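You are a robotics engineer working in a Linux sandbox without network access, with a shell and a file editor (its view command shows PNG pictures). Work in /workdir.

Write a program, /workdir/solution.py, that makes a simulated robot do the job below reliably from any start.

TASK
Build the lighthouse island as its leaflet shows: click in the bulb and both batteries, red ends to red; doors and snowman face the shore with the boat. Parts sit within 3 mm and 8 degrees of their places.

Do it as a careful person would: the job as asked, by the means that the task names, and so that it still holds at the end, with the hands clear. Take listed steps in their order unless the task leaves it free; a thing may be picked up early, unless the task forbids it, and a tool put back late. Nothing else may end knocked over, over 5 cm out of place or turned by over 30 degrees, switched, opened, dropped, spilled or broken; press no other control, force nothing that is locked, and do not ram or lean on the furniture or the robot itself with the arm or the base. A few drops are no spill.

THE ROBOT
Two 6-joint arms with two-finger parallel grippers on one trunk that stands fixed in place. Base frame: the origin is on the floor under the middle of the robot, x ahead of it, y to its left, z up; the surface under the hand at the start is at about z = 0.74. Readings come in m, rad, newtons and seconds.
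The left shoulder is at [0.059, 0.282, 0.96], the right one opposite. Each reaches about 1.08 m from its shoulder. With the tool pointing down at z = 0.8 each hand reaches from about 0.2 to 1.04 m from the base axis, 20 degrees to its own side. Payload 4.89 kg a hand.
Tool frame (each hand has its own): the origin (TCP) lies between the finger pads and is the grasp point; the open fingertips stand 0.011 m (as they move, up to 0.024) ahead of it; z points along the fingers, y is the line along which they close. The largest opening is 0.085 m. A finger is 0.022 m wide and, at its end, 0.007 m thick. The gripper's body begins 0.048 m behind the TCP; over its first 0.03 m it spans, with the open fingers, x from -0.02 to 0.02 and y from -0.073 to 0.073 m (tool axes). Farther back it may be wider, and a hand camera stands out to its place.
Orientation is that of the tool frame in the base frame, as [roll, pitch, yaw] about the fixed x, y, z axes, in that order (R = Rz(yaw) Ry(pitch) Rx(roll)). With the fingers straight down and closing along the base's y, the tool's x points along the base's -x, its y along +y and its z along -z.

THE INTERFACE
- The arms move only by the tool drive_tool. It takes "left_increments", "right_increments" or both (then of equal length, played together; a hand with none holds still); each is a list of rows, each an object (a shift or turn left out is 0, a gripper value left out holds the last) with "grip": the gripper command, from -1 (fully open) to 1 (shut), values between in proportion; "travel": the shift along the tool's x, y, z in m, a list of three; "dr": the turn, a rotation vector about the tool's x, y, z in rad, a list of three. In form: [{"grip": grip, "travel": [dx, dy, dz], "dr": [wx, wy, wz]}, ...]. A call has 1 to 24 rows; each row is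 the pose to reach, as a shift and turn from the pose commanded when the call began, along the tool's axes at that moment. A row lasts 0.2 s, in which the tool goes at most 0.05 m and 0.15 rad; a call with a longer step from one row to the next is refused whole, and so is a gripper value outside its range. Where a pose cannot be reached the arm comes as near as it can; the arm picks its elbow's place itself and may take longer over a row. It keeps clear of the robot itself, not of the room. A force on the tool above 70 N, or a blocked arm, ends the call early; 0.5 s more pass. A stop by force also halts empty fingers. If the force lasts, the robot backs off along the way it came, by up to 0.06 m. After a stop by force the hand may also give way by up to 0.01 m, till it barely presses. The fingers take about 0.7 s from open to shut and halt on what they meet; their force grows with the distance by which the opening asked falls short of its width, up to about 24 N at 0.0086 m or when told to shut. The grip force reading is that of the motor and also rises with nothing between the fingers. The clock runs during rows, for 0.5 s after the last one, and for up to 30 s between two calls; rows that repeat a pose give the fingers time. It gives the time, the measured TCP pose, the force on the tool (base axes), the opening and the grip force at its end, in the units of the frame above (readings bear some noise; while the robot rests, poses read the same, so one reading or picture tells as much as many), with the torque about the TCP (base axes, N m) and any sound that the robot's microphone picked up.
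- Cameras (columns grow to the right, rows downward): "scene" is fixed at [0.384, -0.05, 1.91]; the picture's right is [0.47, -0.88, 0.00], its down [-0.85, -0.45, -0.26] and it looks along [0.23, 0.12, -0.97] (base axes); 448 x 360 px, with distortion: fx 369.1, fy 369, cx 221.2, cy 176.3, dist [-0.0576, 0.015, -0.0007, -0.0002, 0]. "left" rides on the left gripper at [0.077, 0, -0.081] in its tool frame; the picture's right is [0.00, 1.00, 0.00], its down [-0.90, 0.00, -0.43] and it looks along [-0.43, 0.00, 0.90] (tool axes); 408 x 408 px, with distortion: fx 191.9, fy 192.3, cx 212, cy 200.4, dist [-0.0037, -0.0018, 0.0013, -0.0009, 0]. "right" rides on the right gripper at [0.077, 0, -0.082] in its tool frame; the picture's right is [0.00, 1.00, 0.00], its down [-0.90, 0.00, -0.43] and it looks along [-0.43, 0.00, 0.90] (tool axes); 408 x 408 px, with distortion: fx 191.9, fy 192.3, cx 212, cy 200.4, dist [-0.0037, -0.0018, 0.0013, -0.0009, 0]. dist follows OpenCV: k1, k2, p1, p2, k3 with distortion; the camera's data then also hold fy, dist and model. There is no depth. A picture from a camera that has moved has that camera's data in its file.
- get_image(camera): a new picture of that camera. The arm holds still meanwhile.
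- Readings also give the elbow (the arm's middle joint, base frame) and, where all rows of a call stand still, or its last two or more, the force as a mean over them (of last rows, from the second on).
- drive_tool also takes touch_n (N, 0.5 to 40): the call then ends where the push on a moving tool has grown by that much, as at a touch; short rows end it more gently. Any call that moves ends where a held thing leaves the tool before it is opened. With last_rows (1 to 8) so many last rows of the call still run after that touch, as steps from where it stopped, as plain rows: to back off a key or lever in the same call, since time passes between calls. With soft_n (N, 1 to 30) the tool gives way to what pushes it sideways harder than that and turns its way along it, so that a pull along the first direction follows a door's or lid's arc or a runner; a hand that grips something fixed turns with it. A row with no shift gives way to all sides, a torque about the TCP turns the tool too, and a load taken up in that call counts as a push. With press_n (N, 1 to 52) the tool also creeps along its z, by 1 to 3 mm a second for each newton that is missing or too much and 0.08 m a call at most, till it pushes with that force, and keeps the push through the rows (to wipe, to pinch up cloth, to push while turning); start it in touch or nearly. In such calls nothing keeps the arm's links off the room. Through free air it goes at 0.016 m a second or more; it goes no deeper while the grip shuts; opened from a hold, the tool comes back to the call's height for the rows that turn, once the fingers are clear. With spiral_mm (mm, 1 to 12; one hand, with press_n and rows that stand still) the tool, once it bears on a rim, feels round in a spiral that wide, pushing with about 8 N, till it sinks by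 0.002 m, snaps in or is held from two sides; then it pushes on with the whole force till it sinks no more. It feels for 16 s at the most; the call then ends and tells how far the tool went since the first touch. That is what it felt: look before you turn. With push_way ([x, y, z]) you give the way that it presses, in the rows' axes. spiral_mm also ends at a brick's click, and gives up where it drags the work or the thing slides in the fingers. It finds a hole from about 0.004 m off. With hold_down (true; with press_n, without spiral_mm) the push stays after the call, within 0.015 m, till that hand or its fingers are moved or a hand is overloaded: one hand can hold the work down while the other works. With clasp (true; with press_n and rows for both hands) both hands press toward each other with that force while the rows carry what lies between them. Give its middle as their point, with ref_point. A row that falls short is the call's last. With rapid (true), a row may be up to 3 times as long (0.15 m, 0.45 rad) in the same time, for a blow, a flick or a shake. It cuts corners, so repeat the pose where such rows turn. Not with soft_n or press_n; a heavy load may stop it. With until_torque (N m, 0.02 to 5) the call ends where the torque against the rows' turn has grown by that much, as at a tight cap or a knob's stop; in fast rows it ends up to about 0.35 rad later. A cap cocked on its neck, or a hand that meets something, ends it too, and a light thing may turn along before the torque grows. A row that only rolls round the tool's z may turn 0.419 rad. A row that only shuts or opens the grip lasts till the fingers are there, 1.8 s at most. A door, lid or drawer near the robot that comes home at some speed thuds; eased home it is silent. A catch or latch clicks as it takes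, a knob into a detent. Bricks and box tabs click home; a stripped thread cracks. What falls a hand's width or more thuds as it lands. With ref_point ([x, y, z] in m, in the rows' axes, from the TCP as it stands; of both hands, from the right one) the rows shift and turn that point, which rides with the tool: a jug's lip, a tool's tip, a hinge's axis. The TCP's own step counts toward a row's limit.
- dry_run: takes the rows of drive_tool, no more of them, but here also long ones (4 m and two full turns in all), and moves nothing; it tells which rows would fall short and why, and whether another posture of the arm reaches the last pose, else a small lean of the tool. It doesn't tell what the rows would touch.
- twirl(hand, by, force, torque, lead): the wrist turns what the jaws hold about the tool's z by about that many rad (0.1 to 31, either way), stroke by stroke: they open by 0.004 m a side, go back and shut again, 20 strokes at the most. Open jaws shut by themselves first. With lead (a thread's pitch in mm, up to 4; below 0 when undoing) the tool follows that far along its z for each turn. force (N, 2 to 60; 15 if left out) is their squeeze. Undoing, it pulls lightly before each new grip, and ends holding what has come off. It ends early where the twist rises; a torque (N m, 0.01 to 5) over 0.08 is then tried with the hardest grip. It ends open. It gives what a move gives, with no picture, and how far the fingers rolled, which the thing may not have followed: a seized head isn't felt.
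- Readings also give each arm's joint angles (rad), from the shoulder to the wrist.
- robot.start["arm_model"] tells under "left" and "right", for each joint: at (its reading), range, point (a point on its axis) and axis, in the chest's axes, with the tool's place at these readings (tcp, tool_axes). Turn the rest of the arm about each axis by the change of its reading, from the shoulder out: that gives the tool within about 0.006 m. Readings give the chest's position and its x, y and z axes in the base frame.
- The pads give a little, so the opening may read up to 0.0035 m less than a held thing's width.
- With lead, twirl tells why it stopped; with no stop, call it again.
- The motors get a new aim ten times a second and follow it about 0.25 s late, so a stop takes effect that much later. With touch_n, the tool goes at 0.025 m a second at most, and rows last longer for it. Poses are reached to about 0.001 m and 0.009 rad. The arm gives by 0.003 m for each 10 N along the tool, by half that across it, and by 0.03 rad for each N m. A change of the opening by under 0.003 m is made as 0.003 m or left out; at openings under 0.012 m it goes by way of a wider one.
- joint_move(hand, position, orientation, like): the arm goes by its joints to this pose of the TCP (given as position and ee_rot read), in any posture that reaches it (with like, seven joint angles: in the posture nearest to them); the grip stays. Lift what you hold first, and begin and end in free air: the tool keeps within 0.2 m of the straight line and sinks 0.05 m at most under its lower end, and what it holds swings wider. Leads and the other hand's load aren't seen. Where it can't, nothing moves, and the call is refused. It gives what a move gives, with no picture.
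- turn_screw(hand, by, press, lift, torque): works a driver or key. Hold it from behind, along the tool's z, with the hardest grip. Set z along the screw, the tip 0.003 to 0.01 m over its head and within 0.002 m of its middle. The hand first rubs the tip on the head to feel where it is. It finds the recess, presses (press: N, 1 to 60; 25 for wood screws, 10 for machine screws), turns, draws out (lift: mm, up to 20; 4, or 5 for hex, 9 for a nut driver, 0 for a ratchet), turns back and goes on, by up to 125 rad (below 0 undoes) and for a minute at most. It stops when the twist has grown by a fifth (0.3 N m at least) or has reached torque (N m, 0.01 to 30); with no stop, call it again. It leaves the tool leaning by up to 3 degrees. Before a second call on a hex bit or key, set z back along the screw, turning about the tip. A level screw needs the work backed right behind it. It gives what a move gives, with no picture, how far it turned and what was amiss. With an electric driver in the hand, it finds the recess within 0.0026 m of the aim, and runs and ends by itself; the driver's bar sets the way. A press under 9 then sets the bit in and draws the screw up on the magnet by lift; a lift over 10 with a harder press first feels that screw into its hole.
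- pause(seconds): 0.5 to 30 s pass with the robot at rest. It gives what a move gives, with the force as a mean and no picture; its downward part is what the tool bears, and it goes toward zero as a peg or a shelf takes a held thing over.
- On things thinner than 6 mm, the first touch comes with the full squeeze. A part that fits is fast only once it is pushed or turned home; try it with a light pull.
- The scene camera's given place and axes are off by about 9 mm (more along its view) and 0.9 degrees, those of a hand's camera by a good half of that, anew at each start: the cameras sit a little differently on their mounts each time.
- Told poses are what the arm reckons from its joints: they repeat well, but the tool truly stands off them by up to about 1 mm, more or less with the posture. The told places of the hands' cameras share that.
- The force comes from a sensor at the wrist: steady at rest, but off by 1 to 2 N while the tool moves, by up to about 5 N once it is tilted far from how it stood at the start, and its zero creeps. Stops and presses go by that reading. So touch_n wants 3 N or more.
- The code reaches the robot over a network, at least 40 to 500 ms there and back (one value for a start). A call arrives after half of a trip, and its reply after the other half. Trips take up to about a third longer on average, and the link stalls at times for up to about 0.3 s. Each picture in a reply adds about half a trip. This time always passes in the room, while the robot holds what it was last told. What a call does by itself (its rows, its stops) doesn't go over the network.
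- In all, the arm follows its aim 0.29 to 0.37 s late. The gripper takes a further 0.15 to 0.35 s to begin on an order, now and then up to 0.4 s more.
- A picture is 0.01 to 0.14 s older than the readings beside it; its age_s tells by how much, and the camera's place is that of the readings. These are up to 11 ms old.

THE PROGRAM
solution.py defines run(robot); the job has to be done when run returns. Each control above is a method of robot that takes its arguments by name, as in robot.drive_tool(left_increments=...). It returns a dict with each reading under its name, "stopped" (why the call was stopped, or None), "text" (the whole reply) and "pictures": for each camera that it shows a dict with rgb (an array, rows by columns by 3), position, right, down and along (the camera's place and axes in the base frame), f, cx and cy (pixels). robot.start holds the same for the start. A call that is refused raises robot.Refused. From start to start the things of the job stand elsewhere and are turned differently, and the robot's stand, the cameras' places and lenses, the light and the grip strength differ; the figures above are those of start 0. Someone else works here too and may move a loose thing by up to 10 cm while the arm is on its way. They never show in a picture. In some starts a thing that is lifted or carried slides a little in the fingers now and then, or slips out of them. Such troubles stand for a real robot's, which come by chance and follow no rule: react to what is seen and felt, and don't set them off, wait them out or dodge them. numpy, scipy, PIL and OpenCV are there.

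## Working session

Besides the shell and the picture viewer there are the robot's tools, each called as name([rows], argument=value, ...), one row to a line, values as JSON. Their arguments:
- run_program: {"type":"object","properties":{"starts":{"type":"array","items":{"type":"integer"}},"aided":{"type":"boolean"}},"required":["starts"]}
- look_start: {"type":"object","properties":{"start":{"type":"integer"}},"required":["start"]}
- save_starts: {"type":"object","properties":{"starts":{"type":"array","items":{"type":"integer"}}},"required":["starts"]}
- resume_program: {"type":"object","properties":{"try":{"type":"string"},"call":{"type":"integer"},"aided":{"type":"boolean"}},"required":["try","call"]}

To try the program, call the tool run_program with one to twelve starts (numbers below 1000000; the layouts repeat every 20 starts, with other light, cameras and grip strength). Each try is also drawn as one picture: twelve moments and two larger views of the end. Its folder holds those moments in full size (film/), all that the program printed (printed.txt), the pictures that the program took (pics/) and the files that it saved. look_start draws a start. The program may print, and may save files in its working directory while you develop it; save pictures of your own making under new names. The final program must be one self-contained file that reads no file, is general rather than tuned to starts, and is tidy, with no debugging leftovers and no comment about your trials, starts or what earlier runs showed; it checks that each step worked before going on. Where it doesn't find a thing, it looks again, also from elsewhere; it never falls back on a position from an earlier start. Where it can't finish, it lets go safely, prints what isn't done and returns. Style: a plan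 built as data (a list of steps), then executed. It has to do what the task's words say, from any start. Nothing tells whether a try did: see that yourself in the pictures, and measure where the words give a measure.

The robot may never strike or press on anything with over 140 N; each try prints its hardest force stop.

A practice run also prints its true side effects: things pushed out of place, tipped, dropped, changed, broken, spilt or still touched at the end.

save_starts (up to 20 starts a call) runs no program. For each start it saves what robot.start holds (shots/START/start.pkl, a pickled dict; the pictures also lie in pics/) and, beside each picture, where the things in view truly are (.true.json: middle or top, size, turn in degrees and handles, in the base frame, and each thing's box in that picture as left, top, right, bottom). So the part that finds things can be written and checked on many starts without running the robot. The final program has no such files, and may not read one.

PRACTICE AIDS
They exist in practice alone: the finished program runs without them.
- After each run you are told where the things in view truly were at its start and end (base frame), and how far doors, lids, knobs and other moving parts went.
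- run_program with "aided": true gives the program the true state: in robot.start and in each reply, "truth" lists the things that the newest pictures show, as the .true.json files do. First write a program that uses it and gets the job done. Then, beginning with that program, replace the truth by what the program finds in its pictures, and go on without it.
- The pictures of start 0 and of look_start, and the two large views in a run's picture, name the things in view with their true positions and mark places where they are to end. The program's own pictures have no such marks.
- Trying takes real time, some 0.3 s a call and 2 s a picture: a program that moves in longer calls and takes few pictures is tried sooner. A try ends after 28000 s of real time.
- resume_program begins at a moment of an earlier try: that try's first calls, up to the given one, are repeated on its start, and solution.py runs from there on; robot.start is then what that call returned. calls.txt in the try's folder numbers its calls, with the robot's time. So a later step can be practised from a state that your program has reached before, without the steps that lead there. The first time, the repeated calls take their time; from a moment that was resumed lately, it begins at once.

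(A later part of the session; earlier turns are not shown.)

```bash
cd /workdir && cat src/d_find.py
```

```text
# ---------------------------------------------------------------- finding things

@dataclass(eq=False)
class Thing:
    """Something seen lying at a spot: a frame under it, which is level unless the thing leans on something.

    It is `trusted` once it is known to be what it seems, and `faced` once its front is known."""
    kind: Kind
    rest: Rest
    spot: np.ndarray
    score: float
    trusted: bool = False
    faced: bool = False

    @property
    def askew(self):
        return self.spot[2, 2] < 0.9999

    @property
    def merit(self):
        """Its score, less what it takes to believe that it leans."""
        return self.score - 0.06 * self.askew - 0.05 * angle_between(self.spot[:3, 2], UP)

    def spans(self, places):
        """Which places lie within its bounds, seen from above."""
        points = apply(self.rest.pose, self.kind.mesh.points)[:, :2]
        local = apply(inverse(self.spot), places)[:, :2]
        return ((local > points.min(0) - 2 * MM) & (local < points.max(0) + 2 * MM)).all(1)

    def overlaps(self, other):
        return self.spans(other.spot[None, :3, 3])[0] or other.spans(self.spot[None, :3, 3])[0]

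    @property
    def pose(self):
        return self.spot @ self.rest.pose

    @property
    def body(self):
        return self.kind.mesh, self.pose


class Stencil:
    """A grid of points on and round a mesh as a view has it, with the colours due there."""

    def __init__(self, view, kind, pose, n=14):
        mesh = kind.mesh
        colour = kind.colour_at(apply(pose, mesh.points)[:, 2].min())
        corners = view.pixels(apply(pose, mesh.points))
        low, high = corners.min(0), corners.max(0)
        pitch = np.sqrt((high - low + 1).prod()) / n
        across, down = (np.arange(a - 2.5 * pitch, b + 2.5 * pitch, pitch) for a, b in zip(low, high))
        rays = view.rays(np.dstack(np.meshgrid(across, down)).reshape(-1, 2))
        depth, face = mesh.cast(apply(inverse(pose), view.eye), rays @ pose[:3, :3])
        hit = np.isfinite(depth)
        near = cv2.dilate(hit.reshape(len(down), -1).astype(np.uint8), np.ones((5, 5))).ravel() > 0
        depth[~hit] = np.linalg.norm(apply(pose, mesh.middle) - view.eye)
        hit &= (colour == kind.colour) | (mesh.colours[face] != kind.colour)
        self.view, self.inside = view, hit[near]
        self.points = (view.eye + rays * depth[:, None])[near]
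        self.channels = np.array([CHANNEL[c] for c in np.where(hit, mesh.colours[face], colour)[near]], int)

    def match(self, points):
        """About 1 where the points have the colours due and the surroundings have not."""
        rows, columns = self.view.cells(self.view.pixels(points))
        share = self.view.shares[rows, columns, self.channels]
        worth = np.where(self.inside, (share - 0.2) / 0.8, -share) * self.view.free[rows, columns]
        return worth.sum(-1) / max(self.inside.sum(), 1)


@lru_cache(maxsize=16)
def seeds(view, colour, smallest=0.9):
    """The middles of the picture's patches of a colour, the widest first."""
    patch = (cv2.GaussianBlur(view.shares[..., CHANNEL[colour]], (3, 3), 0) > 0.4) & view.free
    depth = cv2.GaussianBlur(cv2.distanceTransform(patch.astype(np.uint8), cv2.DIST_L2, 5), (3, 3), 0)
    rows, columns = np.nonzero((depth >= cv2.dilate(depth, np.ones((7, 7)))) & (depth > smallest))
    labels, found = cv2.connectedComponents(patch.astype(np.uint8))[1], []
    for cell in sorted(zip(rows, columns), key=lambda c: -depth[c]):
        if all(labels[cell] != labels[other] or np.hypot(*np.subtract(cell, other)) > 2 * depth[other] + 3
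               for other in found):
            found.append(cell)
    return [cell[::-1] for cell in found]


def settle(views, kind, rest, spot, span, turn):
    """The spot shifted by up to `span` and turned by up to `turn` till the colours agree best."""
    stencils = [Stencil(view, kind, spot @ rest.pose) for view in views]
    trials = np.array(list(product((0, -1, 1), (0, -1, 1), (0, -1, 1) if turn else (0,))))
    best, step = np.zeros(3), np.array([span, span, turn]) / 2
    for _ in range(5):
        moves = best + trials * step
        spots = np.array([frame(spot[:3, 3] + (x, y, 0), yaw=yaw_of(spot) + yaw) for x, y, yaw in moves])
        changes = spots @ inverse(spot)
        scores = sum(s.match(s.points @ changes[:, :3, :3].transpose(0, 2, 1) + changes[:, None, :3, 3])
                     for s in stencils) / len(stencils)
        best, step = moves[scores.argmax()], step * 0.55
    return scores.max(), spots[scores.argmax()]


def hoop_match(view, mesh, pose, shifts):
    points = apply(pose, mesh.hoops[:, :3]) + shifts[:, None]
    return (view.ridges(points[..., 2].min())[view.cells(view.pixels(points))] * mesh.hoops[:, 3]).mean(1)


def rate(view, kind, pose, covers=()):
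    """How surely the picture shows the kind in this pose, from 0 to 1."""
    if len(kind.mesh.hoops):
        looks = 2.5 * hoop_match(view, kind.mesh, pose, np.zeros((1, 3)))[0]
    else:
        stencil = Stencil(view, kind, pose)
        looks = max(stencil.match(stencil.points), 0.25)
    return np.sqrt(np.clip(looks, 0, 1)) * support(view, kind.mesh, pose, covers)


def sharpen(views, thing, covers=(), reaches=(4, 3, 2, 1.5), tilt=0.0):
    """The thing fitted to the edges in the pictures, and rated by the best two; it may rise and tip if given a tilt."""
    kind, rest = thing.kind, thing.rest
    spread = (0.01, 0.01, 0.03 * tilt, tilt, tilt, 0.3 * bool(rest.turns))
    pose = refine(kind.mesh, thing.pose, views, spread, covers, reaches, thing.spot)
    score = np.mean(sorted(rate(view, kind, pose, covers) for view in views)[-2:])
    return replace(thing, spot=pose @ inverse(rest.pose), score=rest.credit * score)


def search(views, kind, rest, place, span, yaws):
    """The best colour match for a kind near a place."""
    turn = (yaws[1] - yaws[0]) / 2 if len(yaws) > 1 else 0
    return max((settle(views, kind, rest, frame(place, yaw=yaw), span, turn) for yaw in yaws), key=lambda m: m[0])


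def yaws_of(rest, step):
    return np.arange(0, 360 / rest.turns - 1, step) * DEG if rest.turns else np.zeros(1)


def guesses(view, kind, rest, level, wanted):
    """Things of the kind that the picture may show at a level; `wanted` picks among places."""
    points = apply(rest.pose, kind.mesh.points)
    if len(kind.mesh.hoops):
        busy = cv2.blur(np.abs(view.ridges(level)), (15, 15))
        pixels = np.argwhere(busy > 0.1 + np.median(busy[view.free]))[::2, ::-1]
        places = view.on_level(np.r_[pixels, [view.centre]], level + points[:, 2].max() / 2)
        places[:, 2] = level
        places = places[wanted(places)]
        for yaw in yaws_of(rest, 15) if len(places) else ():
            scores = hoop_match(view, kind.mesh, frame(yaw=yaw) @ rest.pose, places)
            if scores.max() > 0.15:
                yield Thing(kind, rest, frame(places[scores.argmax()], yaw=yaw), scores.max())
        return
    colour = kind.colour_at(level)
    height = 0.6 * points[kind.mesh.faces[kind.mesh.colours == colour], 2].max()
    for pixel in seeds(view, colour):
        place = view.on_level([pixel], level + height) - height * UP
        if wanted(place)[0]:
            span = np.linalg.norm(points[:, :2], axis=1).max()
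            score, spot = search([view], kind, rest, place[0], span, yaws_of(rest, 45 if rest.turns < 4 else 26))
            if score > 0.25:
                yield Thing(kind, rest, spot, score)


def tumble(things, rated, spread, scales, chance):
    """The best thing that comes of shifting and tipping the best ones at random, less and less."""
    pivot = frame(apply(things[0].rest.pose, things[0].kind.mesh.middle))
    best = [rated(thing) for thing in things]
    for scale, keep, tries in scales:
        best = sorted(best, key=lambda t: -t.merit)[:keep]
        best += [rated(replace(thing, spot=thing.spot @ pivot @ twist(step) @ inverse(pivot)))
                 for thing in best for step in scale * chance.normal(0, spread, (tries, 6))]
    return max(best, key=lambda t: t.merit)


def find_askew(views, kind, rest, middle, covers):
    """The kind near a point, tipped any way from its rest: first by its colours, if it has any, then by its edges."""
    def by_colours(thing):
        stencils = [Stencil(view, kind, thing.pose, 12) for view in views]
        return replace(thing, score=np.mean([stencil.match(stencil.points) for stencil in stencils]))

    def by_edges(thing):
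        return sharpen(views, thing, covers, (7, 5, 3.5, 2.5, 1.5), 0.2)

    chance, pivot = np.random.default_rng(0), frame(apply(rest.pose, kind.mesh.middle))
    things = [Thing(kind, rest, frame(middle, yaw=yaw) @ inverse(pivot), 0) for yaw in yaws_of(rest, 20)]
    if not len(kind.mesh.hoops):
        things = [tumble(things, by_colours, [0.007] * 3 + [0.3] * 3, [(0.85 ** k, 4, 7) for k in range(14)], chance)]
    return tumble(things, by_edges, [0.001] * 3 + [0.25] * 3, [(1, 1, 8), (1, 2, 3), (0.6, 1, 4)], chance)


def identify(views, sighting, covers):
    """What pictures from several sides show at a sighting: the kind in any rest, lying level or else askew."""
    def near(places):
        return np.linalg.norm((places - sighting.spot[:3, 3])[:, :2], axis=1) < 0.04

    kind = sighting.kind
    for view, (mesh, pose) in product(views, covers):
        view.ignore(mesh, pose, [] if mesh is ISLAND.mesh else kind.mesh.colours)
    level = [thing for view, rest, height in product(views, kind.rests, (TABLE, SAND))
             for thing in sorted(guesses(view, kind, rest, height, near), key=lambda t: -t.score)[:2]]
    best = max((sharpen(views, thing, covers, (5, 4, 3, 2, 1.5)) for thing in [sighting, *level]), key=lambda t: t.merit)
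    identify.found = [best]  # dev
    for rest in kind.rests:
        if best.score < 0.6 * best.rest.credit:
            askew = find_askew(views, kind, rest, apply(best.pose, kind.mesh.middle), covers)
            identify.found.append(askew)  # dev
            best = max(best, askew, key=lambda t: t.merit)
    return best


def find_tipped(view, mesh, pose, score, covers):
    """A pose in which the mesh is perched on one side, and its support, if that is clearly more than the score."""
    for turn in np.r_[np.eye(2), -np.eye(2)] * 10 * DEG:
        tipped = refine(mesh, pose @ twist((0, 0, 2 * MM, *turn, 0)), [view], (0.002, 0.002, 0.001, 0.1, 0.1, 0), covers)
        if angle_between(tipped[:3, 2], UP) > 6 * DEG and support(view, mesh, tipped, covers) > score + 0.06:
            return tipped, support(view, mesh, tipped, covers)
    return pose, score


def front_scores(view, kind, pose, turns, covers=()):
    """For each turn of the part about its axis: how clearly its front shows, and how squarely it faces the eye."""
    r, z, bearing, beside = np.array(kind.front.marks).T
    angles = turns[:, None, None] + (bearing + np.array([[0], [-1], [1]]) * beside) * DEG
    points = apply(pose, np.stack([r * np.sin(angles), -r * np.cos(angles), z + 0 * angles], -1) * MM)
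    pixels = view.pixels(points).reshape(len(turns), -1, 2).astype(np.float32)
    tone = cv2.remap(view.tones[..., kind.front.tone].astype(np.float32), pixels, None, cv2.INTER_LINEAR)
    tone = tone.reshape(angles.shape)
    clarity = np.clip((tone[:, :1] - tone[:, 1:]) / kind.front.contrast, -1, 1.5).mean((1, 2))
    eye = apply(inverse(pose), view.eye)
    square = np.cos(turns - np.arctan2(eye[0], -eye[1])) * (angle_between(eye, UP) > 22 * DEG)
    return clarity, square * view.sees(points.reshape(-1, 3), covers).reshape(len(turns), -1).all(1)


def find_front(view, kind, pose, covers=()):
    """The turn at which the picture best shows the part's front, how clearly, and which turns are in plain view."""
    clarity, square = front_scores(view, kind, pose, DEGREES, covers)
    clarity = np.where((square > 0.55) & kind.alike, np.maximum(clarity, 0), 0)
    best = DEGREES[clarity.argmax()]
    weight = np.maximum(clarity - clarity.max() / 2, 0) * (abs(wrap(DEGREES - best)) < 20 * DEG)
    turn = wrap(best + weight @ wrap(DEGREES - best) / max(weight.sum(), 1e-9))
    trace("front", kind.name, clarity.max(), turn / DEG, square[clarity.argmax()])  # dev
    return turn, clarity.max(), square > 0.8


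def is_bare(view, place, covers):
    """Whether the picture shows nothing but table round the place. Seen at a low angle, the table may glare."""
    points = np.mgrid[-0.04:0.041:0.005, -0.04:0.041:0.005, 0:1].reshape(3, -1).T + (*place[:2], TABLE)
    cells = view.cells(view.pixels(points[view.sees(points, covers)]))
    bare = view.plain[cells] | (view.tones[cells][:, 0] > 0) & (angle_between(view.eye - place, UP) > 50 * DEG)
    trace("bare", len(bare), bare.mean() if len(bare) else 0)  # dev
    return len(bare) > 30 and bare.mean() > 0.9


def find_leaflet(views):
    """Where the leaflet's foot and lower corners part its paper from the table: score and pose."""
    def sheet(x, y):
        return x, y, 0.005 + 1.555 * x

    pairs = [(sheet(0.008, y), (-0.016, y, 0)) for y in np.linspace(-0.19, 0.19, 8)]
    pairs += [(sheet(x, 0.202 * s), sheet(x, 0.228 * s)) for x in (0.008, 0.018, 0.028) for s in (1, -1)]
    places = np.mgrid[0.6:1.15:0.008, -0.4:0.4:0.008, 0:1].reshape(3, -1).T + TABLE * UP
    found = []
    for yaw in np.arange(-24, 25, 2) * DEG:
        points = apply(frame(yaw=yaw), pairs) + places[:, None, None]
        scores = 0
        for view in views:
            cells = view.cells(view.pixels(points))
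            plain = view.plain[cells]
            scores += (view.free[cells].all(2) & plain[..., 1] & ~plain[..., 0]).mean(1) / len(views)
        found.append((scores.max(), frame(places[scores.argmax()], yaw=yaw)))
    score, pose = max(found, key=lambda f: f[0])
    return score, refine(LEAFLET, pose, views, (0.008, 0.008, 0, 0, 0, 0.03), reaches=(6, 4, 3, 2))


def find_island(views, places, yaws):
    """The island in several pictures, searched round the given places."""
    rest = ISLAND.rests[0]
    _, spot = max((search(views, ISLAND, rest, place, 0.14, yaws) for place in places), key=lambda m: m[0])
    return settle(views, ISLAND, rest, spot, 0.02, 6 * DEG)[1]


def calibrate(views, island):
    """How the camera that took these pictures of the island sits on its mount, and the island's pose."""
    def placer(view):
        return lambda x: view.pose @ inverse(view.told @ mount @ twist(x[:6])) @ island @ twist(x[6:])

    def misses(x):
        return np.r_[np.concatenate([(view.pixels(apply(placer(view)(x * spread), marks)) - pixels).ravel()
                                     for view, pixels in zip(views, seen)]), x]

    mount = inverse(views[0].told) @ views[0].pose
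    spread = np.array([0.005] * 3 + [0.012] * 3 + [0.01, 0.01, 0, 0, 0, 0.05])
    marks = np.c_[octagon(0.13, 0.07, 0.03), np.full(8, 0.022)]
    seen = []
    for view in views:
        pose = settle([view], ISLAND, ISLAND.rests[0], island, 0.02, 5 * DEG)[1]
        pose = refine(ISLAND.mesh, pose, [view], (0.01, 0.01, 0.01, 0.02, 0.02, 0.05), reaches=(7, 5, 4, 3, 2))
        seen.append(view.pixels(apply(pose, marks)))
    x = least_squares(misses, np.zeros(12), loss="soft_l1").x * spread
    for reaches in ((3, 2, 1.5, 1.5), ()):
        mount, island = mount @ twist(x[:6]), island @ twist(x[6:])
        for view in views:
            view.mount(mount)
        x = fit_edges([(view, ISLAND.mesh, (), placer(view)) for view in views], spread, reaches)
    return mount, island
```

```bash
cd /workdir && cat src/e_arm.py
```

```text
# ---------------------------------------------------------------- room to move

SHOULDER, OTHER_ARM = np.array([0.06, 0.42, 0.96]), np.array([0.06, -0.35, 0.98])
UPPER_ARM, FOREARM, SIDESTEP, WRIST, HAND = 0.425, 0.392, 0.134, 0.1, 0.242


def tool_pose(place, yaw, lean=0.0):
    """The tool with its closing line level. At yaw 0 its camera is behind it and it leans ahead."""
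    c, s = np.cos(lean), np.sin(lean)
    return frame(place, yaw=yaw) @ frame(axes=[[-c, 0, s], [0, 1, 0], [-s, 0, -c]])


def lean_of(tool):
    return np.arctan2(-tool[..., 2, 0], -tool[..., 2, 2])


def levelled(tool):
    """The tool turned about its pads till its closing line is level."""
    pads = frame((0, 0, 0.018))
    return tool_pose((tool @ pads)[:3, 3], yaw_of(tool), lean_of(tool)) @ inverse(pads)


def is_level(tool):
    """Whether the fingers point sideways."""
    return abs(lean_of(tool)) > 70 * DEG


def postures(side, tools):
    """For each tool pose: the arm's strain (infinite out of reach), its last joint, and points in its links."""
    mirror = np.array([1, side, 1])
    x, z, place = (tools[:, :3, k] * mirror for k in (0, 2, 3))
    wrist = place - HAND * z - SHOULDER
    flat = np.maximum(np.hypot(wrist[:, 0], wrist[:, 1]), SIDESTEP)
    heading = np.arctan2(wrist[:, 1], wrist[:, 0]) + np.arcsin(SIDESTEP / flat)
    out = np.c_[np.cos(heading), np.sin(heading), 0 * heading]
    across = np.cross(UP, out)
    link = unit(np.cross(z, across))
    knuckle = wrist - WRIST * link
    r, h = (knuckle * out).sum(1), knuckle[:, 2]
    elbow = np.arccos(np.clip((r * r + h * h - UPPER_ARM ** 2 - FOREARM ** 2) / (2 * UPPER_ARM * FOREARM), -1, 1))
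    slope = np.arctan2(r, h) - np.arctan2(FOREARM * np.sin(elbow), UPPER_ARM + FOREARM * np.cos(elbow)) + elbow
    bend = slope + np.arctan2(link[:, 2], (link * out).sum(1))
    roll = np.arctan2((np.cross(link, x) * z).sum(1), -(link * x).sum(1))
    forearm = knuckle + SIDESTEP * across
    back = -np.sin(slope)[:, None] * out - np.cos(slope)[:, None] * UP
    links = SHOULDER + np.stack([wrist + 0.04 * z, wrist, wrist - 0.02 * z, knuckle, (knuckle + forearm) / 2, forearm,
                                 forearm + 0.07 * back, forearm + 0.14 * back], 1)
    slack = np.array([elbow - 0.22, 2.76 - elbow, 2.97 - abs(roll), bend + 1, 4.6 - bend, 10 * (r - 0.12),
                      0.9 - abs((z * across).sum(1)), 4 * (np.linalg.norm(links - OTHER_ARM, axis=2).min(1) - 0.27)])
    return np.where(slack.min(0) > 0, (np.maximum(1 - slack / 0.35, 0) ** 2).sum(0), np.inf), roll, links * mirror


class Relief:
    """The heights of what stands on the table, as maps grown sideways by several margins.

    It is `complete` if it has all the parts, and `inner` gives the corners of an area well off the table's edges.
    Other people's things may stand beside the work area, so a bank is taken to rise there."""
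    CELL, CORNER, SHAPE = 2 * MM, np.array([0.1, -0.9]), np.array([700, 900])
    MARGINS = (0, 4, 8, 14)
    LINK = 56

    def __init__(self, bodies, complete, inner):
        self.complete, self.inner = complete, inner
        outside = abs(self.CORNER[1] + self.CELL * np.arange(self.SHAPE[1])) - WORK_HALF_WIDTH
        heights = np.tile(np.where(outside > 0, TABLE + outside, 0).astype(np.float32), (self.SHAPE[0], 1))
        for mesh, pose in bodies:
            points = apply(pose, mesh.coat)
            np.maximum.at(heights, self.cells(points), points[:, 2].astype(np.float32))
        self.maps = {m: cv2.dilate(heights, cv2.getStructuringElement(cv2.MORPH_ELLIPSE, (m + 1, m + 1)))
                     for m in (*self.MARGINS, self.LINK)}

    def cells(self, points):
        return tuple(np.clip(np.round((points[..., k] - self.CORNER[k]) / self.CELL).astype(int), 0, self.SHAPE[k] - 1)
                     for k in (0, 1))

    def depths(self, points, margins):
        """For each margin, how far the points lie under the grown things."""
        cells = self.cells(points)
        return [self.maps[m][cells] - points[..., 2] for m in margins]

    def room(self, places):
        """How far each place is from the nearest thing."""
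        bare = (self.maps[0] == 0).astype(np.uint8)
        return cv2.distanceTransform(bare, cv2.DIST_L2, 5)[self.cells(places)] * self.CELL

    def outside(self, places):
        """How far each place is out of the inner area."""
        return np.linalg.norm(places[:, :2] - np.clip(places[:, :2], *self.inner), axis=1)

    def blocks(self, eye, target):
        line = np.linspace(eye, target + 0.03 * unit(eye - target), 80)
        return (self.depths(line, [4])[0] > 0).any()


def spread_out(tools, cloud):
    return cloud @ tools[:, :3, :3].transpose(0, 2, 1) + tools[:, None, :3, 3]


# ---------------------------------------------------------------- a hand

class Trouble(Exception):
    """A step did not go as it should; the job looks again and tries anew. `place` is where things may have changed."""

    def __init__(self, what, place=None):
        super().__init__(what)
        self.place = place


class Missing(Trouble):
    """Something is not to be found, though it has been looked for everywhere."""


@dataclass
class Load:
    """A thing in the fingers: how it lay, the opening on it, its pose in the tool frame and its edges in the camera."""
    thing: Thing
    width: float
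    pose: np.ndarray
    outline: Outline


class Hand:
    """An arm. `tool` is its measured pose, in the frame of its pictures, and `aim` the pose last commanded."""
    ROW, LOADED_ROW, TURN = 0.046, 0.03, 0.14
    CRUISE, LOW = TABLE + 0.088, TABLE + 0.03

    def __init__(self, robot, name):
        self.robot, self.name, self.side = robot, name, 1 if name == "left" else -1
        self.read_offset, self.mount, self.load, self.clicked = np.zeros(3), np.eye(4), None, False
        self.tried = []
        self.read(robot.start)
        self.aim = self.tool
        self.tint = View(robot.start["pictures"][name], self.mount, self.opening).tint

    def read(self, reply):
        axes = Rotation.from_euler("xyz", reply[self.name + "_ee_rot"]).as_matrix()
        self.tool = frame(reply[self.name + "_position"] + self.read_offset, axes)
        self.opening = reply[self.name + "_width"]
        self.force = np.array(reply[self.name + "_ft_force"])  # dev
        self.stopped = reply["stopped"]
        self.clicked |= "snap" in reply["text"]

    def look(self):
        picture = self.robot.get_image(camera=self.name)["pictures"][self.name]
        view = View(picture, self.mount, self.opening, self.tint)
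        change = 0.3 * (view.tool - self.tool)[:3, 3]
        self.read_offset = self.read_offset + change
        self.tool, self.aim = shifted(self.tool, change), shifted(self.aim, change)
        return view

    def cloud(self, opening=None):
        """Points all over the hand and what it holds."""
        points = hand_cloud(round((self.opening if opening is None else opening) / MM))
        return np.r_[points, apply(self.load.pose, self.load.thing.kind.mesh.cloud)] if self.load else points

    def costs(self, tools, relief, cloud, lift=0.0):
        """How awkward each pose is; infinite where something is in the way, or it or the way up is out of reach."""
        _, first, same = np.unique(np.round(tools, 4).reshape(-1, 16) + 0.0, axis=0,
                                   return_index=True, return_inverse=True)
        strain, _, links = postures(self.side, tools[first])
        strain[(relief.depths(links, [relief.LINK])[0] > -relief.LINK * MM).any(1)] = np.inf
        strain[links[:, :, 2].min(1) < TABLE + 0.07] = np.inf
        able = np.flatnonzero(np.isfinite(strain))
        points = spread_out(tools[first[able]], cloud)
        depths = relief.depths(points, relief.MARGINS)
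        crowd = np.array([(depth > -margin * MM / 2).sum(1) for margin, depth in zip(relief.MARGINS, depths)])
        strain[able] += np.where((crowd[0] > 0) | (points[:, :, 2].min(1, initial=2) < TABLE), np.inf,
                                 np.log1p(crowd[1:]).T @ (0.8, 0.4, 0.2))
        raised = tools[first[able]]
        raised[:, 2, 3] += np.maximum(depths[1].max(1, initial=-1) + 0.012, lift)
        strain[able] += postures(self.side, raised)[0]
        return strain[same.ravel()]

    def path(self, start, goal, relief, cloud):
        """Legs up, over everything and down to the goal, or None.

        Where all things are known, a load is led round them and kept low, so that it cannot fall far."""
        turn, share = wrap(yaw_of(goal) - yaw_of(start)), np.linspace(0, 1, 41)
        way, ends = (goal - start)[:3, 3], np.zeros(len(share))
        far, low = np.linalg.norm(way[:2]), bool(self.load) and relief.complete
        places, leans = start[:3, 3] + np.outer(share, way), np.linspace(lean_of(start), lean_of(goal), len(share))
        if low:
            floor, slope = self.LOW, max(1.1 * far, 0.1)
            ends[[0, -1]] = places[[0, -1], 2] - places[:, 2].min()
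            places[:, 2] = places[:, 2].min()
        else:
            floor = np.minimum(self.CRUISE, TABLE + 0.025 + far * np.minimum(share, 1 - share))
            slope = max(1.5 * far, 0.15)
        for margin, turn in product((14, 4), (turn, turn - np.copysign(2 * np.pi, turn))):
            found = []
            for bow in (0, 0.12, -0.12, 0.25, -0.25):
                bowed = places + np.outer(bow * np.sin(np.pi * share), np.cross(UP, way))
                tools = np.array(list(map(tool_pose, bowed, yaw_of(start) + share * turn, leans)))
                points, links = spread_out(tools, cloud), postures(self.side, tools)[2]
                need = np.max([ends, floor - points[:, :, 2].min(1), relief.depths(points, [margin])[0].max(1) + 0.012,
                               relief.depths(links, [relief.LINK])[0].max(1) + 0.065], axis=0)
                lift = (need - slope * abs(share[:, None] - share)).max(1)
                tools[:, 2, 3] += lift
                strain, roll, _ = postures(self.side, tools)
                if np.isfinite(strain[1:]).all() and abs(np.diff(roll)).max() < 1:
                    found.append((low * np.mean(lift + 2 * relief.outside(bowed)) + 0.03 * abs(bow), tools))
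            if found:
                tools = min(found, key=lambda f: f[0])[1]
                return [[start, tools[0]], list(tools), [tools[-1], goal]]
        return None

    def rows(self, poses):
        """Poses a row apart along a leg, with a soft start and end."""
        steps = [untwist(inverse(a) @ b) for a, b in zip(poses, poses[1:])]
        stride = self.LOADED_ROW if self.load else self.ROW
        times = np.cumsum([0] + [max(np.linalg.norm(s[:3]) / stride, np.linalg.norm(s[3:]) / self.TURN, 1e-6)
                                 for s in steps])
        count = int(np.ceil(times[-1]))
        rows = []
        for t in (np.arange(count) + 0.5) / count * times[-1] if times[-1] > 0.3 else ():
            k = np.searchsorted(times, t) - 1
            rows.append(poses[k] @ twist(steps[k] * (t - times[k]) / (times[k + 1] - times[k])))
        return rows + [poses[-1]] * int(times[-1] > 0.005)

    def drive(self, rows, opening=None, since=0, **options):
        """Plays the rows, with the opening from row `since` on; tells whether they ran to their end."""
        grip = {} if opening is None else {"grip": float(np.clip(1 - 2 * opening / 0.0856, -1, 1))}
        for first in range(0, len(rows), 24):
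            steps = [untwist(inverse(self.aim) @ pose) for pose in rows[first:first + 24]]
            increments = [dict(travel=s[:3].tolist(), dr=s[3:].tolist(), **(grip if k >= since else {}))
                          for k, s in enumerate(steps, first)]
            try:
                self.read(self.robot.drive_tool(**{self.name + "_increments": increments}, **options))
            except self.robot.Refused as refusal:
                raise Trouble(f"the {self.name} arm refused a move: {refusal}") from None
            self.aim = self.tool if self.stopped else rows[first + len(steps) - 1]
            if self.load and self.opening < self.load.width - min(4 * MM, self.load.width / 2):
                name, self.load = self.load.thing.kind.name, None
                self.withdraw()
                raise Trouble(f"the {name} slipped out of the fingers", self.tool[:3, 3])
            if self.stopped:
                return False
        return True

    def arrive(self, rows, opening=None, since=0, **options):
        """Plays the rows in free air. An arm that lags gets time, and what it is then still off is made up."""
        goal = rows[-1]
        for attempt in range(3):
            if not self.drive(rows, opening, since, **options):
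                raise Trouble(f"the {self.name} hand was stopped on its way: {self.stopped}", self.tool[:3, 3])
            miss = untwist(inverse(goal) @ self.tool)
            if abs(miss[:3]).max() < 1.6 * MM and abs(miss[3:]).max() < DEG:
                self.aim = goal @ twist(0.2 * miss)
                return
            trace("lag", attempt, miss[:3] / MM, miss[3:] / DEG)  # dev
            self.aim = self.tool if attempt else goal
            rows = self.rows([self.aim, goal]) + [goal]
        if gap(self.tool, goal) > 0.01:
            raise Trouble(f"the {self.name} hand does not get where it should")

    def line(self, *goals):
        """Rows straight from pose to pose."""
        return [row for leg in zip((self.aim, *goals), goals) for row in self.rows(leg)] or [goals[-1]]

    def lower(self, goal, gently):
        """Slowly straight down till it touches or is at the goal."""
        force, stride = (4, 1.1 * MM) if gently else (6, 2 * MM)
        drop = (self.aim - goal)[2, 3]
        heights = np.linspace(drop, 0, 2 + int(abs(drop) / stride))[1:]
        self.drive([shifted(goal, height * UP) for height in heights], touch_n=force)
        on_line = shifted(goal, (self.tool - goal)[2, 3] * UP)
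        if self.stopped and gap(self.tool, on_line) < 1.5 * MM:
            self.aim = on_line

    def withdraw(self):
        """Straight up, clear of what has left the fingers."""
        self.drive(self.line(shifted(self.aim, 0.055 * UP)))

    def set_opening(self, opening):
        self.drive([self.aim], opening)

    def let_go(self, wider):
        self.load = None
        self.set_opening(min(self.opening + wider, OPEN))

    def travel(self, goal, relief, opening=None, **options):
        """To the goal over everything, by way of an easy posture if need be; it ends at rest."""
        before, after = self.cloud(), self.cloud(opening)
        legs = self.path(self.aim, goal, relief, np.r_[before, after])
        if legs is None:
            easy = tool_pose((0.5, 0.2 * self.side, TABLE + 0.3), 0)
            first, second = self.path(self.aim, easy, relief, before), self.path(easy, goal, relief, after)
            if first is None or second is None:
                raise Trouble(f"the {self.name} hand has no way there")
            legs = first + second
        rows = [self.rows(leg) for leg in legs]
        self.arrive(sum(rows, []) + [goal], opening, sum(map(len, rows[:-2])), **options)

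    def approach(self, goal, relief):
        """To a goal nearby, slowly and stopping at a touch: level and then down, if that way is clear."""
        level = max(goal[2, 3], self.aim[2, 3])
        start, end = (shifted(pose, (level - pose[2, 3]) * UP) for pose in (self.aim, goal))
        between = np.array([start @ twist(share * untwist(inverse(start) @ end)) for share in np.linspace(0, 1, 20)])
        if (relief.depths(spread_out(between, self.cloud()), [4])[0] > -7 * MM).any():
            self.travel(goal, relief, touch_n=7)
        else:
            self.arrive(self.line(start, end, goal) + [goal], touch_n=7)

    def turning(self, tools):
        """How far the wrist has to turn to each pose."""
        return abs(postures(self.side, tools)[1] - postures(self.side, self.tool[None])[1])

    def staleness(self, tools):
        """A cost for grasps like those tried before; after several tries it is infinite."""
        like = sum(np.exp(-(((tools - tried) * (2, 2, 2, 40)) ** 2).sum((1, 2))) for tried in self.tried)
        return np.where(like > 2.5, np.inf, 3 * like)

    def vantage(self, target, distance, relief, yaws=None, leans=(0, 12, -12, 24, 36)):
        """The handiest pose from which the camera has the target in its clear field, or None."""
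        yaws = np.arange(-165, 180, 15) * DEG if yaws is None else yaws
        aim = LENS[:3, 3] + distance * unit((-0.25, 0, 1))
        tools = np.array([tool_pose((0, 0, 0), yaw, lean * DEG) for yaw in yaws for lean in leans])
        tools[:, :3, 3] = target - tools[:, :3, :3] @ aim
        costs = self.costs(tools, relief, self.cloud(OPEN)) + 2 * abs(lean_of(tools) - leans[0] * DEG)
        costs += 0.4 * self.turning(tools)
        for k in np.argsort(costs)[:np.isfinite(costs).sum()]:
            if not relief.blocks(apply(tools[k], LENS[:3, 3]), target + 0.03 * UP):
                return tools[k]
        return None
```

```bash
cd /workdir && cat src/f_bench.py
```

```text
# ---------------------------------------------------------------- what is where

def half_table(side):
    """Places from which pictures cover the left (1) or right (-1) half of the table."""
    return [(x, y * side) for y, xs in ((0.13, (0.46, 0.7, 0.95)), (0.39, (0.95, 0.7, 0.46))) for x in xs]


NEAR_RIM = [(0.3, 0.2), (0.3, -0.2)]


def distinct(things):
    """Of sightings at one place, the clearest stays."""
    kept = []
    for thing in sorted(things, key=lambda t: -t.score - 0.2 * t.trusted):
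        if not any(map(thing.overlaps, kept)):
            kept.append(thing)
    return kept


class Bench:
    """What is known of the table: island, leaflet, loose parts, the parts built in, and which to press or check."""
    FAINT, LIKELY, SURE, PLAIN = 0.16, 0.33, 0.5, 0.7

    def __init__(self):
        self.island = self.leaflet = None
        self.inner = np.array([(0.43, -0.2), (0.75, 0.2)])
        self.loose = []
        self.hints = []
        self.mistaken = []
        self.shunned = []
        self.built = {}
        self.doubted = set()
        self.unclicked = None

    def undone(self):
        return [step for step in PLAN if step not in self.built or step in self.doubted]

    def doubt(self):
        """Asks for a check of each built part that has no other over it."""
        built = [step for step in PLAN if step in self.built]
        self.doubted |= {step for k, step in enumerate(built)
                         if all(np.linalg.norm((step.seat - later.seat)[:2, 3]) > 0.02 for later in built[k + 1:])}

    def buildings(self, without=None):
        return [(step.kind.mesh, self.island @ pose) for step, pose in self.built.items() if step is not without]

    def fixtures(self):
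        bodies = [] if self.leaflet is None else [(LEAFLET, self.leaflet)]
        if self.island is not None:
            bodies += [(SEA, self.island), (ISLAND.mesh, self.island), *self.buildings()]
        return bodies

    def bodies(self, without=None):
        return self.fixtures() + [thing.body for thing in self.loose if not (without and thing.overlaps(without))]

    def relief(self, without=None):
        return Relief(self.bodies(without), sum(self.lacking(0).values()) <= 1, self.inner)

    def widen(self):
        """Takes the table to reach as far to the sides as parts lie on it."""
        sides = [thing.spot[1, 3] for thing in self.loose if thing.score > self.SURE]
        self.inner[:, 1] = max(min(sides + [-0.25]) + 0.05, -0.42), max(sides + [0.25]) - 0.05

    def lacking(self, score):
        """How many parts of each kind are neither built in nor seen so clearly."""
        needed = Counter(step.kind for step in PLAN if step not in self.built)
        return needed - Counter(thing.kind for thing in self.loose if thing.score > score)

    def forget(self, thing):
        self.loose = [other for other in self.loose if not other.overlaps(thing)]

    def loosen(self, step, pose):
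        """A built part that has to be set in anew."""
        del self.built[step]
        rest = step.kind.upright
        self.add([Thing(step.kind, rest, pose @ inverse(rest.pose), self.SURE)])

    def refuted(self, thing):
        """Whether such a sighting has come to nothing twice."""
        return sum(other.kind is thing.kind and other.overlaps(thing) for other in self.mistaken) > 1

    def add(self, things):
        self.loose = distinct([thing for thing in self.loose + things
                               if thing.trusted or thing.score > (self.PLAIN if self.refuted(thing) else self.LIKELY)])

    def notice(self, view, fallen=False, stray=None):
        """Drops what the picture shows to be gone, and adds the parts still needed, and the stray kind, that it shows.

        If parts may have fallen, the lacking ones are looked for in every way that they can lie, also on the island."""
        covers, found = self.fixtures(), []
        for thing in self.loose:
            points = apply(thing.pose, thing.kind.mesh.cloud[::5])
            if gap(thing.spot, view.pose) < 0.4 and view.sees(points).all() and view.sees(
                    points + MM * UP, self.bodies(thing)).mean() > 0.9:
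                again = sharpen([view], thing, covers)
                if again.score < 0.2:
                    self.forget(thing)
                else:
                    found.append(again)
        self.add(found)

        def wanted(places):
            free = (np.linalg.norm(places - view.eye, axis=1) < 0.5) & (abs(places[:, 1]) < WORK_HALF_WIDTH + 0.01)
            on_island = (abs(apply(inverse(self.island), places)[:, :2]) < (0.13, 0.07)).all(1)
            free &= on_island == (places[:, 2] > SAND - MM)
            for thing in self.loose:
                free &= ~thing.spans(places) | (thing.score < self.SURE)
            free[free] = view.sees(places[free] + 8 * MM * UP, covers)
            return free

        kinds = dict.fromkeys(step.kind for step in PLAN if step not in self.built or step.kind is stray)
        lost = [*self.lacking(self.SURE), stray] if fallen else []
        found = [sharpen([view], thing, covers) for kind in kinds
                 for rest, level in (product(kind.rests, (TABLE, SAND)) if kind in lost else [(kind.rests[0], TABLE)])
                 for thing in guesses(view, kind, rest, level, wanted)]
        self.add(found)
        for kind in set(lost):
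            self.hints += distinct([thing for thing in found if thing.kind is kind and thing.score > self.FAINT])

    def nearest(self, kind):
        """The loose part of the kind that lies nearest to the island, or None."""
        return min((t for t in self.loose if t.kind is kind), key=lambda t: gap(t.spot, self.island), default=None)

    def hint(self, kind, least):
        """The place where faint sightings of the kind that nothing accounts for add up most, if to the least."""
        def weight(hint):
            return hint.score + sum(other.score for other in hints if other.overlaps(hint))

        hints = [hint for hint in self.hints
                 if hint.kind is kind and not self.refuted(hint) and not any(map(hint.overlaps, self.loose))]
        return max((hint for hint in hints if weight(hint) > hint.score + least), key=weight, default=None)

    def free_spots(self, near):
        """Free places on the table within easy reach, well apart, the roomiest and nearest first."""
        (x0, y0), (x1, y1) = self.inner
        places = np.mgrid[x0:x1:0.02, y0:y1:0.02, 0:1].reshape(3, -1).T + TABLE * UP
        room = self.relief().room(places)
        merit = np.minimum(room, 0.12) - 0.15 * np.linalg.norm(places - near, axis=1) - 0.2 * abs(places[:, 0] - 0.52)
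        spots = []
        for place in places[room > 0.06][np.argsort(-merit[room > 0.06])]:
            if all(gap(frame(place), spot) > 0.07 for spot in spots + self.shunned[-3:]):
                spots.append(frame(place))
        return spots


# ---------------------------------------------------------------- ways to take and set down

Route = namedtuple("Route", "cost hand thing grip grasp goal slack")
FINGER_HALF, SLACK, RELEASE = 11, 14 * MM, 7 * MM


@lru_cache(maxsize=None)
def grasps(grip):
    """The tool poses of a grip, in the frame of the part's spot. Tips that a lean lifts far reach farther ahead."""
    tools = []
    for yaw, lean in product(grip.yaws, np.array(grip.leans) * DEG):
        x, y, z = grip.tips
        z -= grip.past * np.cos(lean)
        rise = max(0, grip.floor + FINGER_HALF * abs(np.sin(lean)) - z)
        if rise < 3.5 or not grip.final:
            ahead = grip.past * np.sin(lean) + (0 if rise < 3.5 else rise / np.tan(lean))
            place = apply(frame((x, y, z), yaw=yaw * DEG), (ahead, 0, rise))
            tips = tool_pose(place * MM, yaw * DEG, lean)
            tools.append(tips @ frame((0, 0, -tip_length(grip.width * MM))))
    return np.array(tools)


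def jaw_cloud(grip, wider):
    return np.r_[hand_cloud(round(grip.width)), hand_cloud(round(min(grip.width * MM + wider, OPEN) / MM))]


def routes(hands, thing, grips, goals, relief):
    """The best way for each hand and grip to bring the thing into one of the goal poses."""
    for hand, grip in product(hands if len(goals) else (), grips):
        taking = thing.spot @ grasps(grip)
        roll, taking = abs(taking[:, 2, 1]), np.array(list(map(levelled, taking)))
        wide, narrow = (hand.costs(taking, relief, jaw_cloud(grip, slack), 0.05) for slack in (SLACK, RELEASE))
        first = np.minimum(wide, narrow + 3) + 3 * abs(lean_of(taking)) + hand.staleness(taking)
        first += 0.2 * hand.turning(taking) + np.where(roll < 0.45, 15 * roll, np.inf)
        setting = np.array(goals)[:, None] @ inverse(thing.rest.pose) @ grasps(grip)
        goal, grasp = np.nonzero(np.isfinite(first) & (abs(setting[..., 2, 1]) < 0.02))
        if not len(goal):
            continue
        setting = setting[goal, grasp]
        costs = first[grasp] + hand.costs(setting, relief, jaw_cloud(grip, RELEASE), 0.04)
        costs += 0.3 * abs(postures(hand.side, setting)[1] - postures(hand.side, taking)[1][grasp])
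        costs += 2 * max(0, -hand.side * thing.spot[1, 3]) + (0 if grip.final else 2 + 2 * lean_of(setting) ** 2)
        costs += np.linalg.norm((setting - thing.spot)[:, :2, 3], axis=1)
        best, k = costs.argmin(), grasp[costs.argmin()]
        if np.isfinite(costs[best]):
            slack = SLACK if wide[k] < narrow[k] + 3 else RELEASE
            yield Route(costs[best], hand, thing, grip, grasps(grip)[k], goals[goal[best]], slack)


def rightings(hands, thing, spots, relief):
    """The ways to put a fallen thing down on one of the spots, as upright as can be."""
    spots = [spot @ frame(yaw=yaw) for spot in spots for yaw in DEGREES[::30]]
    turned = [replace(thing, spot=thing.spot @ frame(yaw=yaw)) for yaw in DEGREES[::360 if thing.rest.turns else 45]]
    for pose in thing.rest.onward:
        found = [route for each in turned for route in routes(hands, each, each.rest.grips, spots @ pose, relief)]
        if found:
            return found
    return []
```

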